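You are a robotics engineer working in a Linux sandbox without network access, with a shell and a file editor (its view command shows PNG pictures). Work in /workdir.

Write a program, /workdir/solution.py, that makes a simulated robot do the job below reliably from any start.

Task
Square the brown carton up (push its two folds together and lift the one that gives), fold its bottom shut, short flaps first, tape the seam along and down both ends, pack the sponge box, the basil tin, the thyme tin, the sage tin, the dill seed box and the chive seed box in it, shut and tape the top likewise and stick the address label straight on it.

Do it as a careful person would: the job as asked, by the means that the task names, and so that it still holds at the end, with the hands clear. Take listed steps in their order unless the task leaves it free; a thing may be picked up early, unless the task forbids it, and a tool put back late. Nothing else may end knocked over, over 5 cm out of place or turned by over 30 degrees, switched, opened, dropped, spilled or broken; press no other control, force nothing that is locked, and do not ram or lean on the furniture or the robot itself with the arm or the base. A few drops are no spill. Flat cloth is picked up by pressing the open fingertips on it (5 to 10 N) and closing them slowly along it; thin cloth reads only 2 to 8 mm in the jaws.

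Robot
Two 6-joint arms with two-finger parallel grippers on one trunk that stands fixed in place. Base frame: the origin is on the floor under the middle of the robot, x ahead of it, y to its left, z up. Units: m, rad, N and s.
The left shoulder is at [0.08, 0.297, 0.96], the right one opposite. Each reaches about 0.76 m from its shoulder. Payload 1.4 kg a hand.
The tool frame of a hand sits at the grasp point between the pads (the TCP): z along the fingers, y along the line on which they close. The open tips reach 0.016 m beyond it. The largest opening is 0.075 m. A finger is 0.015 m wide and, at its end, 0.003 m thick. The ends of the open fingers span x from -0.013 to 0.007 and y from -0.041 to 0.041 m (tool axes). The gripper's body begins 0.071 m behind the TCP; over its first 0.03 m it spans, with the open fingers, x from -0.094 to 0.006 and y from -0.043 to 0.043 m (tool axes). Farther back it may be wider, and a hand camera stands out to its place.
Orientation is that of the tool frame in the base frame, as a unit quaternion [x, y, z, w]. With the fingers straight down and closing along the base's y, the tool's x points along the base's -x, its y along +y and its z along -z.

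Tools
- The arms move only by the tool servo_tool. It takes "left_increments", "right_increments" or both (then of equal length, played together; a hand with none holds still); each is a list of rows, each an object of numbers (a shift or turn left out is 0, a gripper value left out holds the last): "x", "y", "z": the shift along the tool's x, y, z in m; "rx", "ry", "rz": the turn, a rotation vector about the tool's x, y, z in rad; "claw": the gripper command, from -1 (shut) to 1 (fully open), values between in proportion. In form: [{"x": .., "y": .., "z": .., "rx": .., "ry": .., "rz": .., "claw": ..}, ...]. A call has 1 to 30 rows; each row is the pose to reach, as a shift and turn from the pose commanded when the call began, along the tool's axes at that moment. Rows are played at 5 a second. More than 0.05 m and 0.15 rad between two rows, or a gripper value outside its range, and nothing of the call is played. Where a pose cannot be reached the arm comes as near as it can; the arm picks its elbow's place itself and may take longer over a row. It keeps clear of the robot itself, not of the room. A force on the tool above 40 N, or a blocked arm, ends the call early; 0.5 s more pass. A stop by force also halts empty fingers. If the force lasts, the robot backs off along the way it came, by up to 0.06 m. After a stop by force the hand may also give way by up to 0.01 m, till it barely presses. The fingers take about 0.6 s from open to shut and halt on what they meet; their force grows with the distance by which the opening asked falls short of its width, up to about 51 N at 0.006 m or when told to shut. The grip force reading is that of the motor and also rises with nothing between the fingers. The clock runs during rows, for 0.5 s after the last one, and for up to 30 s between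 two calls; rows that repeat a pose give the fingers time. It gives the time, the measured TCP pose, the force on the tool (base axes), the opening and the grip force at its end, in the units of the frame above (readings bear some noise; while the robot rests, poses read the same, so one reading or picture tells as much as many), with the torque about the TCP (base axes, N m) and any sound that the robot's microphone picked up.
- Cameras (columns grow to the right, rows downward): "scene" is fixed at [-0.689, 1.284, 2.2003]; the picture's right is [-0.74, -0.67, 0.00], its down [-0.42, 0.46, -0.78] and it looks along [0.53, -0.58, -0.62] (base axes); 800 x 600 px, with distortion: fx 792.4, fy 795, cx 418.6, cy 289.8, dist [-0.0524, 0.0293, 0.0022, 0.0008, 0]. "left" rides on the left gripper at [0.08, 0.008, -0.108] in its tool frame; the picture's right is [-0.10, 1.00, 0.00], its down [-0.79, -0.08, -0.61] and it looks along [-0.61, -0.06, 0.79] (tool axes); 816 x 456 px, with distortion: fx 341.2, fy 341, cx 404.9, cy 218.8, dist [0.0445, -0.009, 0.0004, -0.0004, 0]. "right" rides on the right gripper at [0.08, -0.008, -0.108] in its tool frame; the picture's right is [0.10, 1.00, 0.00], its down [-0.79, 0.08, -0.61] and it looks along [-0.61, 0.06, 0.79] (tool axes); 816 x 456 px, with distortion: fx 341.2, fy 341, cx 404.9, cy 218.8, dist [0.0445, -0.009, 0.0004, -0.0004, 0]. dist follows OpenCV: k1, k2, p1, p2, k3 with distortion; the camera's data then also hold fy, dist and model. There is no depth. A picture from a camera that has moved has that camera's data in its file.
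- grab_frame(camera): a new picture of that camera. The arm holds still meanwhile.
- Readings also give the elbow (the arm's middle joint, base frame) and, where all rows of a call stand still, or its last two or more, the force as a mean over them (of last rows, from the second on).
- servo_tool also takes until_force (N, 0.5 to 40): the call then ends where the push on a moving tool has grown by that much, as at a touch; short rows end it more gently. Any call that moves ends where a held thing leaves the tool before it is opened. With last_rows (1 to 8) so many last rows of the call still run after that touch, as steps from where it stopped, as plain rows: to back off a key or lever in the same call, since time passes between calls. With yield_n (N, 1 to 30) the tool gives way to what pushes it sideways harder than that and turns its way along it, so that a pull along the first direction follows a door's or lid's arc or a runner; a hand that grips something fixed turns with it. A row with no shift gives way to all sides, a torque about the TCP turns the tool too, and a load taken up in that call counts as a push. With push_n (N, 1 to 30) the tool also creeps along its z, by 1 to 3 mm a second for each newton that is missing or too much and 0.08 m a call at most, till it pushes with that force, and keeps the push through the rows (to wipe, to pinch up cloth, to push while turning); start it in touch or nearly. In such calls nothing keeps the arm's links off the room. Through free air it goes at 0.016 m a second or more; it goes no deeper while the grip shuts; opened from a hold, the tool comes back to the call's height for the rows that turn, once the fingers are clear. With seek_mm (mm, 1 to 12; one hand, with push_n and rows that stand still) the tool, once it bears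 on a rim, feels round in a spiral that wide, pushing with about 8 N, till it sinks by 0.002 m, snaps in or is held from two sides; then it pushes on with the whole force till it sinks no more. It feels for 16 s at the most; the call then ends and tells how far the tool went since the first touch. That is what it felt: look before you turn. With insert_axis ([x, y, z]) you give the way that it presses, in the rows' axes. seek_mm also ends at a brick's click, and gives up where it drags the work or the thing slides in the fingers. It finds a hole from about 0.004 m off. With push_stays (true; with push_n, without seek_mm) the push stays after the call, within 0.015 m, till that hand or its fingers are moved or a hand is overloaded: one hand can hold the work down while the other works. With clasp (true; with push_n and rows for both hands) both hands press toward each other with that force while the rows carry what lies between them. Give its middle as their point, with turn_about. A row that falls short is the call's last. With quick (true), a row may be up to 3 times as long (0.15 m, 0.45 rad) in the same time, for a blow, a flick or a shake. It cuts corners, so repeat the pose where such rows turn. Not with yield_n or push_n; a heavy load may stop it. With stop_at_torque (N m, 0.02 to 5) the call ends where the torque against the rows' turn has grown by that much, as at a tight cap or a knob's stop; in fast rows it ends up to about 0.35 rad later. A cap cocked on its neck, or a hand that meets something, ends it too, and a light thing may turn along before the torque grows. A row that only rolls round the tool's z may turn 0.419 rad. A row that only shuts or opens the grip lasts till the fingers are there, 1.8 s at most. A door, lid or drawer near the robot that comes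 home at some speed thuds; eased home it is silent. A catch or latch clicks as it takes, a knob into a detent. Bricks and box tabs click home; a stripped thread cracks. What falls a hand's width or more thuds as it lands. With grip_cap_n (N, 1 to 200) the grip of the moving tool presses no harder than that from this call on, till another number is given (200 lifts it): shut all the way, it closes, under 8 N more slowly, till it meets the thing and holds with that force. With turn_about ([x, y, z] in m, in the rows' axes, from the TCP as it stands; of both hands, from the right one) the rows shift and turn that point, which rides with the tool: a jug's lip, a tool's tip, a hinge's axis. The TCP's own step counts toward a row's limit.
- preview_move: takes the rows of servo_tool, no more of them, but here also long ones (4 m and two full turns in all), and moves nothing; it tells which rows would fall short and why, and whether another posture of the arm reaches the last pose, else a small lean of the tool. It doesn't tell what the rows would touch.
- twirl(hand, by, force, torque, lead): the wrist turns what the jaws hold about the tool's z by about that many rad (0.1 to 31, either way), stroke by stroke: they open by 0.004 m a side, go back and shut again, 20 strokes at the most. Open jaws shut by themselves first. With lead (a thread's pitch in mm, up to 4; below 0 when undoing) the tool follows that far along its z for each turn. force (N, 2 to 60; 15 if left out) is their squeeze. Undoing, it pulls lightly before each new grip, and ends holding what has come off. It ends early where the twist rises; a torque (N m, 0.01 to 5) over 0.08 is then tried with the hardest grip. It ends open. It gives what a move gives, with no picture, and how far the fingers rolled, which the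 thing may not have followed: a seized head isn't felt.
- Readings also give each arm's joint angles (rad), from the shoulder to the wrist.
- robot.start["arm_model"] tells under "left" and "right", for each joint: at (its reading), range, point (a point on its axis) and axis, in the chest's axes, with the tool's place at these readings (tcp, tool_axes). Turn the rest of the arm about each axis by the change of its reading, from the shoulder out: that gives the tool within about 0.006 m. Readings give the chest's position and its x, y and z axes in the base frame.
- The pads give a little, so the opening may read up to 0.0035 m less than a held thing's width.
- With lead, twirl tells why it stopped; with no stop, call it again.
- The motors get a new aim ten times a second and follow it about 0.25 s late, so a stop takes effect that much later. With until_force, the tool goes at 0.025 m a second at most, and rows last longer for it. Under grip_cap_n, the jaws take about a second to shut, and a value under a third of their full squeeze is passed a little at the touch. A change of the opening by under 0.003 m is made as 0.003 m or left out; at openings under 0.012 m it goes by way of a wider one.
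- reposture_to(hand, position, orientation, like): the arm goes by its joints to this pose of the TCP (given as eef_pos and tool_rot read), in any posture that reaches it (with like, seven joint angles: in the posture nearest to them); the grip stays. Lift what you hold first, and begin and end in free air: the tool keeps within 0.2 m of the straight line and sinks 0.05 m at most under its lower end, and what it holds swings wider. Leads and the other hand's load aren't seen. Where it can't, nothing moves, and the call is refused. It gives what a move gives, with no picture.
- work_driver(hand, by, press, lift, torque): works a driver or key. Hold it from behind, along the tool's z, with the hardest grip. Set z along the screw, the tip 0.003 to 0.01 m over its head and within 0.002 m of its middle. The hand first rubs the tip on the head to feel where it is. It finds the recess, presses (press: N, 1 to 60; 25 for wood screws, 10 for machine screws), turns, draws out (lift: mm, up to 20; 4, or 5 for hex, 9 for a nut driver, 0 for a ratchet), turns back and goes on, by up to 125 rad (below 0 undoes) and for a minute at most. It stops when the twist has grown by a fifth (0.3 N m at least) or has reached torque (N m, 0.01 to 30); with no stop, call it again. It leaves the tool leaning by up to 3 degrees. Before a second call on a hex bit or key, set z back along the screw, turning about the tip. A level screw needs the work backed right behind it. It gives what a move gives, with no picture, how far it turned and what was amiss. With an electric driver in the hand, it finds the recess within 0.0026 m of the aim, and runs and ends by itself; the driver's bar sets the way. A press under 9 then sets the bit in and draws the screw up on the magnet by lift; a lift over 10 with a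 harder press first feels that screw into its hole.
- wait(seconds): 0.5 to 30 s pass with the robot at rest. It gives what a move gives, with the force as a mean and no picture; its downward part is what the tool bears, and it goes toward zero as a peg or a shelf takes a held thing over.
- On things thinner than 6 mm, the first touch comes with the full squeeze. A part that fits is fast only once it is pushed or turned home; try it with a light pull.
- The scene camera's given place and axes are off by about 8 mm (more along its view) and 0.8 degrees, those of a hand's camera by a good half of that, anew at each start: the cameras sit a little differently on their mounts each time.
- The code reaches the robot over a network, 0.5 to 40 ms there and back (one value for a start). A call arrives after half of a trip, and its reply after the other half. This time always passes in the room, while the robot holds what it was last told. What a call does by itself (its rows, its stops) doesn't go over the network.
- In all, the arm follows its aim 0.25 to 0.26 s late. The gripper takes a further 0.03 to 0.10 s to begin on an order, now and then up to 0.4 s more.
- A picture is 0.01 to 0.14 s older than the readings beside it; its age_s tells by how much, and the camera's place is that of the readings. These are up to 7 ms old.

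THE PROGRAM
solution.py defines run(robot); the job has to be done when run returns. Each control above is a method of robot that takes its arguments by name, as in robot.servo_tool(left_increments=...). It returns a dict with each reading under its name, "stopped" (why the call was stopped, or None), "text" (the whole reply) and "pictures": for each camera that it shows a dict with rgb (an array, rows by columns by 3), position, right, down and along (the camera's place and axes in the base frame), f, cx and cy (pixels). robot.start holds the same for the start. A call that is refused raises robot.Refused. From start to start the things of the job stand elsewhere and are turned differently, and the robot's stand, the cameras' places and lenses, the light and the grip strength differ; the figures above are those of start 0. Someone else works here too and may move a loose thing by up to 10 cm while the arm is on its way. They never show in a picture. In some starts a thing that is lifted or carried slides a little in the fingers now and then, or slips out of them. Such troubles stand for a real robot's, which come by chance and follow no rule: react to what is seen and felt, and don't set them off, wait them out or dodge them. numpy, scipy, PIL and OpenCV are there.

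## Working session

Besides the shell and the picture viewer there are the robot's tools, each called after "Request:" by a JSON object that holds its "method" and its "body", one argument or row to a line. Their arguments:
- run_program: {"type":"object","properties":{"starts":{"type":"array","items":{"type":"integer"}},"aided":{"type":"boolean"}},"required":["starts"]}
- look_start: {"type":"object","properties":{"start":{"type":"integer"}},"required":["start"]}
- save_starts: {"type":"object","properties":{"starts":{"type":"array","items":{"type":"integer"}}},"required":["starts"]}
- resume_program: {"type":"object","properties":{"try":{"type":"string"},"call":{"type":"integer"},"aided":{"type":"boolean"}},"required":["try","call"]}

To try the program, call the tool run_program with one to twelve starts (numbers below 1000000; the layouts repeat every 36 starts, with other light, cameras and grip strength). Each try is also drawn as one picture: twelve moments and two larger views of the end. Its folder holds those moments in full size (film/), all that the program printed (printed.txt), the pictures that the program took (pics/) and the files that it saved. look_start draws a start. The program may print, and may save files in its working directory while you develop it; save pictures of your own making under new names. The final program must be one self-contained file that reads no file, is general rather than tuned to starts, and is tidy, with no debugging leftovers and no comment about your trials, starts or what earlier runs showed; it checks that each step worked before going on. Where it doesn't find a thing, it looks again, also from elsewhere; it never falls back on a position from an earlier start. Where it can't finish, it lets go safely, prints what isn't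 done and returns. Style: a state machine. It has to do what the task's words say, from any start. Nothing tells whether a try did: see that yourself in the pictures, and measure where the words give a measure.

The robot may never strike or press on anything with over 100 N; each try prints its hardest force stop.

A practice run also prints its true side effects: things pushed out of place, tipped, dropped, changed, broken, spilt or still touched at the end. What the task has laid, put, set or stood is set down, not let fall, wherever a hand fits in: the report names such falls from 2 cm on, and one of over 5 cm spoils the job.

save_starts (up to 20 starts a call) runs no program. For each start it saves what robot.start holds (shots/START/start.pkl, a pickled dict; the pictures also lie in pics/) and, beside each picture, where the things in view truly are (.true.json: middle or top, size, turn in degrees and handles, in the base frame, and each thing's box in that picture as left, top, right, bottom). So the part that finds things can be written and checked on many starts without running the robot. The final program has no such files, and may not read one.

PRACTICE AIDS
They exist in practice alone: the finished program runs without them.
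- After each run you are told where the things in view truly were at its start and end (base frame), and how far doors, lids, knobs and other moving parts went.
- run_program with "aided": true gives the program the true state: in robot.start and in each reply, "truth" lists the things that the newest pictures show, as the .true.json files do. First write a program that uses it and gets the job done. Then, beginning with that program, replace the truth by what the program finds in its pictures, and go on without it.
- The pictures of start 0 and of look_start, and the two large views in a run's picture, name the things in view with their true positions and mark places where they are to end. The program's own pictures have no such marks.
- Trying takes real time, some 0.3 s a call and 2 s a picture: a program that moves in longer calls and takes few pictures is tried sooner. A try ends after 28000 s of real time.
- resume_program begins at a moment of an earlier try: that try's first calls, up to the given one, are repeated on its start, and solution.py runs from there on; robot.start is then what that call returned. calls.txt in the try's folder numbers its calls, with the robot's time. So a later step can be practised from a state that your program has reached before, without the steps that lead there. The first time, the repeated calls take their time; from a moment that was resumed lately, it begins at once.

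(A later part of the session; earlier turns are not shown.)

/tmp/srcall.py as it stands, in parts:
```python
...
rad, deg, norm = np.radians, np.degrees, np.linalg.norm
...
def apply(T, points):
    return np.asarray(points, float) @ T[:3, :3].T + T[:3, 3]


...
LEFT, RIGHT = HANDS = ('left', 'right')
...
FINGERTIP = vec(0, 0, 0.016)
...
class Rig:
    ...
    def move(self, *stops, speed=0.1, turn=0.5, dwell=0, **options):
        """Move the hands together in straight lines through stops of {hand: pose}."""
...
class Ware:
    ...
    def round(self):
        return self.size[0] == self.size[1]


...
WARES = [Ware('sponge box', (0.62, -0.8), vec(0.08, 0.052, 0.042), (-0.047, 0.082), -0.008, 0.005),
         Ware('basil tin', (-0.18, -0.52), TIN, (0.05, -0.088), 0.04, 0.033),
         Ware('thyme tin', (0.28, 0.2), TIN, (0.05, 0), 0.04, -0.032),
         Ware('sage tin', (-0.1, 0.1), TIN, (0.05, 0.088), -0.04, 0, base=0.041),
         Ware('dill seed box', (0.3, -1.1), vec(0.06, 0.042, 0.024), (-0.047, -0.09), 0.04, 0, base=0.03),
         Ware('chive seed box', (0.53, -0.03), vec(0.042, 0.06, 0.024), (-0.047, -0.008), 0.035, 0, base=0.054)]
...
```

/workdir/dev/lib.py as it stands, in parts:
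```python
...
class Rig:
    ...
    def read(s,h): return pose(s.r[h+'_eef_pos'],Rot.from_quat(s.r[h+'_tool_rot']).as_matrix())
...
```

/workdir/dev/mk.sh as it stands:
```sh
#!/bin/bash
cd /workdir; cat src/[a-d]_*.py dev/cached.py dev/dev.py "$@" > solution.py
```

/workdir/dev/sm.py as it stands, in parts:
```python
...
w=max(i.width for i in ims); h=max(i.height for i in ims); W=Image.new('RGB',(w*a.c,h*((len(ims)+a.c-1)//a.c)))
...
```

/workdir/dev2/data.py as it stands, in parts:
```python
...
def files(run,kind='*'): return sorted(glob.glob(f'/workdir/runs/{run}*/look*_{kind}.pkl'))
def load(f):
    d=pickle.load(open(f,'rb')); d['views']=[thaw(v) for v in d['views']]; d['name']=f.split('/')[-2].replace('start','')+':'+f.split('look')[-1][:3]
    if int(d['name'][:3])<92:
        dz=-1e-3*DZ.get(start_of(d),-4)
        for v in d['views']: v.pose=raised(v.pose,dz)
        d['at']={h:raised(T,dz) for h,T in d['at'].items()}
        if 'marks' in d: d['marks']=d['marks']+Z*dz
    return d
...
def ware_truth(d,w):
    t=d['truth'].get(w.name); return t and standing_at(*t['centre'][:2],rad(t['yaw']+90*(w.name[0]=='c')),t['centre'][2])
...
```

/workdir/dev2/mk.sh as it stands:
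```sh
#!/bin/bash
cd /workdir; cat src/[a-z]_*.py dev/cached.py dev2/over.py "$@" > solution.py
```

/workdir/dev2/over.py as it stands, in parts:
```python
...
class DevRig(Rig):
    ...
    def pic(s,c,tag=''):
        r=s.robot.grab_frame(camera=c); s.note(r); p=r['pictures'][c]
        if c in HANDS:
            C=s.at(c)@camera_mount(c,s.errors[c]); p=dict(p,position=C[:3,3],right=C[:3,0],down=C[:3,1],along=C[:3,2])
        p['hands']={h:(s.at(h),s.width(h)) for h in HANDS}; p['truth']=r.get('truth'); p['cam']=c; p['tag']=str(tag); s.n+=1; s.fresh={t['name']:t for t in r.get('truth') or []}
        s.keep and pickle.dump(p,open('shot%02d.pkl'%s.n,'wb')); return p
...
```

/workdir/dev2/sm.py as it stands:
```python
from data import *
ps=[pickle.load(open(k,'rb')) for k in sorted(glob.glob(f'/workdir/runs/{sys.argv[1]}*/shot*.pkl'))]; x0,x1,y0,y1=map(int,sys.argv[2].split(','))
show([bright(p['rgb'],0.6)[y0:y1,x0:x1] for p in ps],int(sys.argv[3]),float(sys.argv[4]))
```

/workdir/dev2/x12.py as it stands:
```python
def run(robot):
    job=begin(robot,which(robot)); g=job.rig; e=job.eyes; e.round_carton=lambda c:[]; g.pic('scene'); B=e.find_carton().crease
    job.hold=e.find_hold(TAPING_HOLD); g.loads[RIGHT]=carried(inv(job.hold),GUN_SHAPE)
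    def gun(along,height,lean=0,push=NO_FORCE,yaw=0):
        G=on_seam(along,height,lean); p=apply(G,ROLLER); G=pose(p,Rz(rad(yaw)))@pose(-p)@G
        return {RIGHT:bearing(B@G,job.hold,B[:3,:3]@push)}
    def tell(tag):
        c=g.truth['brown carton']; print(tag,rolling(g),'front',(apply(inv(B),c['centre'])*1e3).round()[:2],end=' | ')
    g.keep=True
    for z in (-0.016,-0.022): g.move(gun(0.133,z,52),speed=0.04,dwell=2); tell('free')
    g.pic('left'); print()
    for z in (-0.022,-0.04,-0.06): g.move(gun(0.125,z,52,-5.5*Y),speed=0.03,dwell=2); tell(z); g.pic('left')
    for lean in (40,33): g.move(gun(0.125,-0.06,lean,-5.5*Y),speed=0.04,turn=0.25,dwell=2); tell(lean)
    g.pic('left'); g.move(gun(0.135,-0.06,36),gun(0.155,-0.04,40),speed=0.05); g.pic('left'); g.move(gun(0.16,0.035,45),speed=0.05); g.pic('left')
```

```bash
cd /workdir; python - <<'E'
s=open('dev2/x12.py').read()
i=s.index("    g.keep=True")
s=s[:i]+'''    g.keep=True
    for y,z in ((0.14,-0.01),(0.15,-0.01),(0.15,-0.025),(0.14,-0.03),(0.133,-0.03)): g.move(gun(y,z,52),speed=0.04,dwell=2); tell((y,z)); g.pic('left')
    print()
    for z in (-0.03,-0.06): g.move(gun(0.125,z,52,-5.5*Y),speed=0.03,dwell=2); tell(z); g.pic('left')
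    for lean in (40,33): g.move(gun(0.125,-0.06,lean,-5.5*Y),speed=0.04,turn=0.25,dwell=2); tell(lean); g.pic('left')
    g.move(gun(0.135,-0.06,36),speed=0.05,dwell=1); g.pic('left'); g.move(gun(0.155,-0.04,40),speed=0.05); g.pic('left'); g.move(gun(0.16,0.035,45),speed=0.05); g.pic('left')
'''
open('dev2/x12.py','w').write(s)
E
dev2/mk.sh dev2/x12.py
```

```text
(no output)
```

Request:
{"method": "resume_program", "body": {
  "try": "091_start18",
  "call": 239,
  "aided": true
}}

```text
start 18: the program ran to its end; ended at 576 s after 28 calls; force stops 0; side effects: pa gun is still touched; carton back bottom is still touched; picture: runs/097_start18/film.png
truly, at the start (base frame, m): brown carton middle [0.374, -0.009, 0.742], turned -89.0 degrees; sponge box middle [0.443, 0.404, 0.77], turned -9.0 degrees; brown carton inside top [0.329, -0.01, 0.818], turned -89.0 degrees; basil tin middle [0.504, 0.218, 0.765], turned -20.0 degrees; thyme tin middle [0.522, 0.304, 0.765], turned -12.0 degrees; sage tin middle [0.54, 0.39, 0.765], turned -4.0 degrees; dill seed box middle [0.409, 0.236, 0.761], turned -14.0 degrees; chive seed box middle [0.425, 0.316, 0.761], turned -12.0 degrees; address label middle [0.407, -0.489, 0.824], turned -81.0 degrees; brown carton front bottom flap middle [0.285, -0.011, 0.742], turned to 0.0 degrees (shut 90.0, open 0.0); brown carton left bottom flap middle [0.288, 0.024, 0.748], turned to 0.0 degrees (shut 90.0, open 0.0); brown carton back bottom flap middle [0.289, -0.161, 0.751], turned to 0.0 degrees (shut 90.0, open 0.0); brown carton left wall middle [0.373, 0.026, 0.748], turned to 2.0 degrees (shut 90.0, open 0.0); brown carton back wall middle [0.377, -0.159, 0.751], turned to 178.0 degrees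 (shut 90.0, open 0.0); brown carton left top flap middle [0.458, 0.028, 0.748], turned to 0.0 degrees (shut 90.0, open 0.0); brown carton front top flap middle [0.463, -0.007, 0.742], turned to 0.0 degrees (shut 90.0, open 0.0)
truly, at the end (base frame, m): brown carton middle [0.345, -0.152, 0.866], turned -41.0 degrees; sponge box middle [0.443, 0.404, 0.77], turned -9.0 degrees; brown carton inside top [0.395, -0.093, 0.911], turned -41.0 degrees; basil tin middle [0.504, 0.218, 0.765], turned -20.0 degrees; thyme tin middle [0.522, 0.304, 0.765], turned -12.0 degrees; sage tin middle [0.54, 0.39, 0.765], turned -4.0 degrees; dill seed box middle [0.409, 0.236, 0.761], turned -14.0 degrees; chive seed box middle [0.425, 0.316, 0.761], turned -12.0 degrees; address label middle [0.407, -0.489, 0.824], turned -81.0 degrees; green tape gun middle [0.226, 0.055, 1.084], turned -43.0 degrees; brown carton left bottom flap middle [0.341, -0.049, 0.913], turned to 90.7 degrees (shut 90.0, open 0.0); brown carton back bottom flap middle [0.425, -0.068, 0.917], turned to 90.4 degrees (shut 90.0, open 0.0); brown carton back wall middle [0.45, -0.039, 0.866], turned to 92.5 degrees (shut 90.0, open 0.0); brown carton left wall middle [0.313, -0.023, 0.866], turned to 87.5 degrees (shut 90.0, open 0.0); brown carton front bottom flap middle [0.37, -0.123, 0.917], turned to 90.3 degrees (shut 90.0, open 0.0); brown carton right bottom flap middle [0.455, -0.143, 0.909], turned to 96.7 degrees (shut 90.0, open 0.0)
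truly, parts that move: brown carton front bottom flap turns from 90 (shut) to 0 (open) degrees: 0 at the start, 0 to 90.3 on the way, 90.3 at the end; brown carton left bottom flap turns from 90 (shut) to 0 (open) degrees: 0 at the start, 0 to 90.7 on the way, 90.7 at the end; brown carton back bottom flap turns from 90 (shut) to 0 (open) degrees: 0 at the start, 0 to 90.4 on the way, 90.4 at the end; brown carton left wall turns from 90 (shut) to 0 (open) degrees: 2 at the start, 2 to 87.5 on the way, 87.5 at the end; brown carton back wall turns from 90 (shut) to 0 (open) degrees: 178 at the start, 92.5 to 178 on the way, 92.5 at the end; brown carton left top flap turns from 90 (shut) to 0 (open) degrees: 0 at the start, 0 to 0 on the way, 0 at the end; brown carton front top flap turns from 90 (shut) to 0 (open) degrees: 0 at the start, 0 to 0 on the way, 0 at the end; brown carton right bottom flap turns from 90 (shut) to 0 (open) degrees: 96.7 at the start, 96.7 to 96.7 on the way, 96.7 at the end
no mark 555.5 [0.2213, 0.0746, 1.0352] []
(0.14, -0.01)  R[-1, 141, -14]L52f[-3, -3, -5] front [-76.   3.] | (0.15, -0.01)  R[-2, 150, -13]L52f[-3, -3, -4] front [-76.   3.] | (0.15, -0.025)  R[0, 151, -27]L52f[0, 1, -1] front [-76.   3.] | (0.14, -0.03)  R[-2, 141, -33]L52f[2, 3, -6] front [-76.   3.] | (0.133, -0.03)  R[-2, 133, -34]L52f[2, 3, -4] front [-76.   3.] | 
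-0.03  R[-2, 125, -31]L51f[2, 9, -3] front [-76.   3.] | -0.06  R[-1, 125, -61]L51f[0, 7, 0] front [-76.   3.] | 40  R[-1, 123, -59]L40f[0, 7, -6] front [-74.  -0.] | 33  R[0, 123, -57]L33f[3, 9, -3] front [-74.  -3.] |
```

```bash
cd /workdir; dev2/py dev2/sm.py 097 0,420,0,330 4 0.9
```

```text
(no output)
```

View /tmp/m.png

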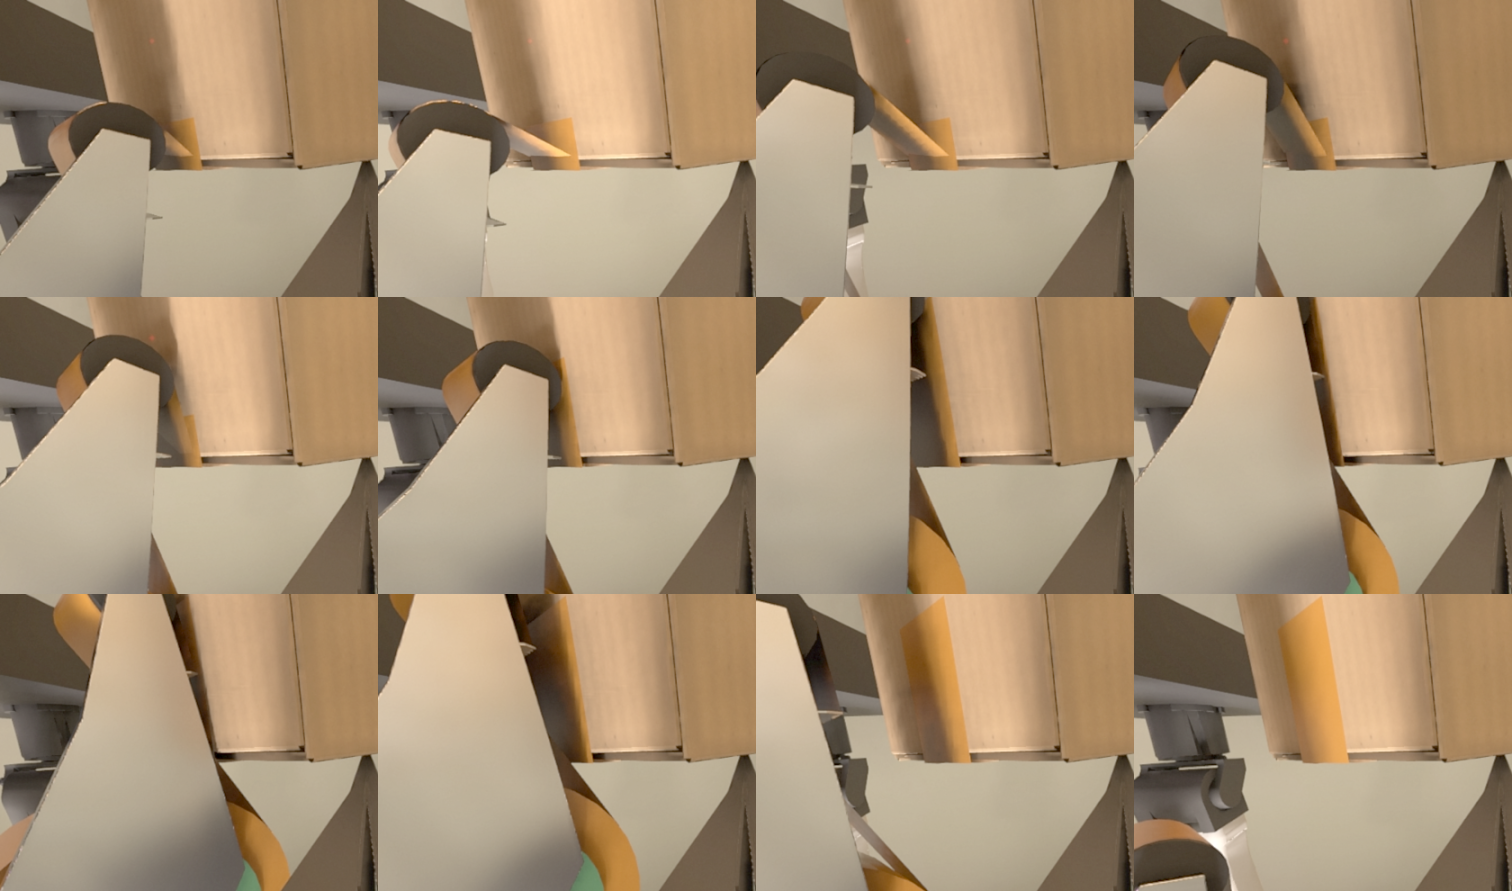

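```bash
cd /workdir
grep -h "TROUBLE" runs/091*/printed.txt runs/088*/printed.txt runs/086*/printed.txt | grep -o "TROUBLE [0-9]* [^[]*\[[^]]*\]" | cut -c1-170; cat > /tmp/t12.py <<'E'
from data import *
for r in ('091','088','086'):
  for f in files(r,'ware'):
    d=load(f); w=[w for w in WARES if w.name==d['ware']][0]; T=ware_truth(d,w); e=norm(T[:2,3]-d['guess'][:2,3])
    if e>0.01: print(d['name'],w.name,round(d['clock'],1),round(e*1e3),'tip above',((apply(d['at'][LEFT],FINGERTIP)-d['guess'][:3,3])*1e3).round())
E
dev2/py /tmp/t12.py
```

```text
TROUBLE 242 the folds did not give [('square', 1451)]
TROUBLE 303 the folds did not give [('square', 1451)]
TROUBLE 343 the folds did not give [('square', 1451)]
TROUBLE 403 the folds did not give [('square', 1451)]
TROUBLE 465 the folds did not give [('square', 1451)]
TROUBLE 299 a pose was out of reach [('stand', 1532), ('grip', 1885), ('grip', 402)]
TROUBLE 541 a pose was out of reach [('tape', 1651), ('lay_tape', 1689), ('roll', 1668), ('move', 396)]
TROUBLE 860 the hand missed the sage tin []
TROUBLE 1209 a pose was out of reach [('tape', 1651), ('lay_tape', 1689), ('roll', 1668), ('move', 396)]
TROUBLE 206 stopped in row 8 (right hand): the force on the tool passed its limit at 40 N (the readings are from after the stop); the commanded pose is now the measured o
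TROUBLE 272 the folds did not give [('square', 1449)]
TROUBLE 311 the folds did not give [('square', 1449)]
TROUBLE 350 the folds did not give [('square', 1449)]
TROUBLE 391 the folds did not give [('square', 1449)]
TROUBLE 427 stopped in row 6 (left hand): the arm was blocked (hand on something outside); the commanded pose is now the measured one [('square', 1449), ('open_up', 1473)
TROUBLE 468 the folds did not give [('square', 1449)]
TROUBLE 339 a pose was out of reach [('fold_short', 1545), ('work', 1338), ('move', 393)]
TROUBLE 385 a pose was out of reach [('fold_short', 1545), ('work', 1338), ('move', 393)]
TROUBLE 431 a pose was out of reach [('fold_short', 1545), ('work', 1338), ('move', 393)]
TROUBLE 462 a pose was out of reach [('fold_short', 1545), ('work', 1338), ('move', 393)]
TROUBLE 496 stopped in row 17 (left hand): the arm was blocked (hand on something outside); the commanded pose is now the measured one [('fold_short', 1545), ('work', 133
TROUBLE 219 the folds did not give [('square', 1449)]
TROUBLE 478 a pose was out of reach [('tape', 1367), ('take_gun', 1325), ('follow', 375), ('move', 372)]
TROUBLE 217 the folds did not give [('square', 1181)]
TROUBLE 598 stopped in row 12 (right hand): the arm was blocked (forearm on something outside); the commanded pose is now the measured one [('tape', 1369), ('travel', 484
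091_19:039 sage tin 872.9 52 tip above [-0. -0. 63.]
091_3:039 thyme tin 885.7 65 tip above [-2. -1. 67.]
088_16:037 sponge box 809.5 54 tip above [-2.  0. 72.]
088_16:040 basil tin 866.8 19 tip above [ 0. -0. 65.]
088_16:043 thyme tin 916.0 35 tip above [ 1. -0. 63.]
088_16:046 sage tin 955.8 52 tip above [ 1. -1. 64.]
088_16:049 dill seed box 994.6 25 tip above [-1. -1. 65.]
088_16:052 chive seed box 1034.9 38 tip above [ 0.  1. 59.]
088_3:039 sponge box 827.4 207 tip above [-1. -0. 73.]
088_3:042 basil tin 883.0 112 tip above [-0.  1. 68.]
088_3:045 thyme tin 935.0 26 tip above [-0. -1. 68.]
088_3:048 sage tin 977.9 143 tip above [-1.  0. 67.]
088_3:051 dill seed box 1017.3 195 tip above [-3.  1. 61.]
088_3:054 chive seed box 1060.4 160 tip above [-1. -1. 64.]
086_5:039 sponge box 845.2 31 tip above [ 1. -1. 70.]
```

```bash
cd /workdir; wc -l src/*.py dev2/*.py; ls runs | tail -20
```

```text
   137 src/a_geometry.py
   142 src/b_arms.py
   257 src/c_rig.py
   210 src/d_sight.py
   156 src/e_things.py
   302 src/e_zmodels.py
    74 src/f_eyes.py
   185 src/g_touches.py
   544 src/h_job.py
     4 dev2/cache.py
    58 dev2/data.py
     4 dev2/ed.py
     5 dev2/lab.py
    12 dev2/lk.py
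    17 dev2/odd.py
   167 dev2/over.py
     3 dev2/sm.py
    10 dev2/t1.py
    11 dev2/tc.py
    10 dev2/tcs.py
     6 dev2/x1.py
    38 dev2/x10.py
    13 dev2/x11.py
    14 dev2/x12.py
     3 dev2/x2.py
     3 dev2/x3.py
    14 dev2/x4.py
     7 dev2/x5.py
    15 dev2/x6.py
    22 dev2/x7.py
    20 dev2/x8.py
    21 dev2/x9.py
  2484 total
088_start18
088_start19
088_start3
089_start0
089_start16
089_start18
089_start3
090_start0
090_start18
090_start3
091_start16
091_start18
091_start19
091_start3
092_start3
093_start3
094_start18
095_start18
096_start18
097_start18
```

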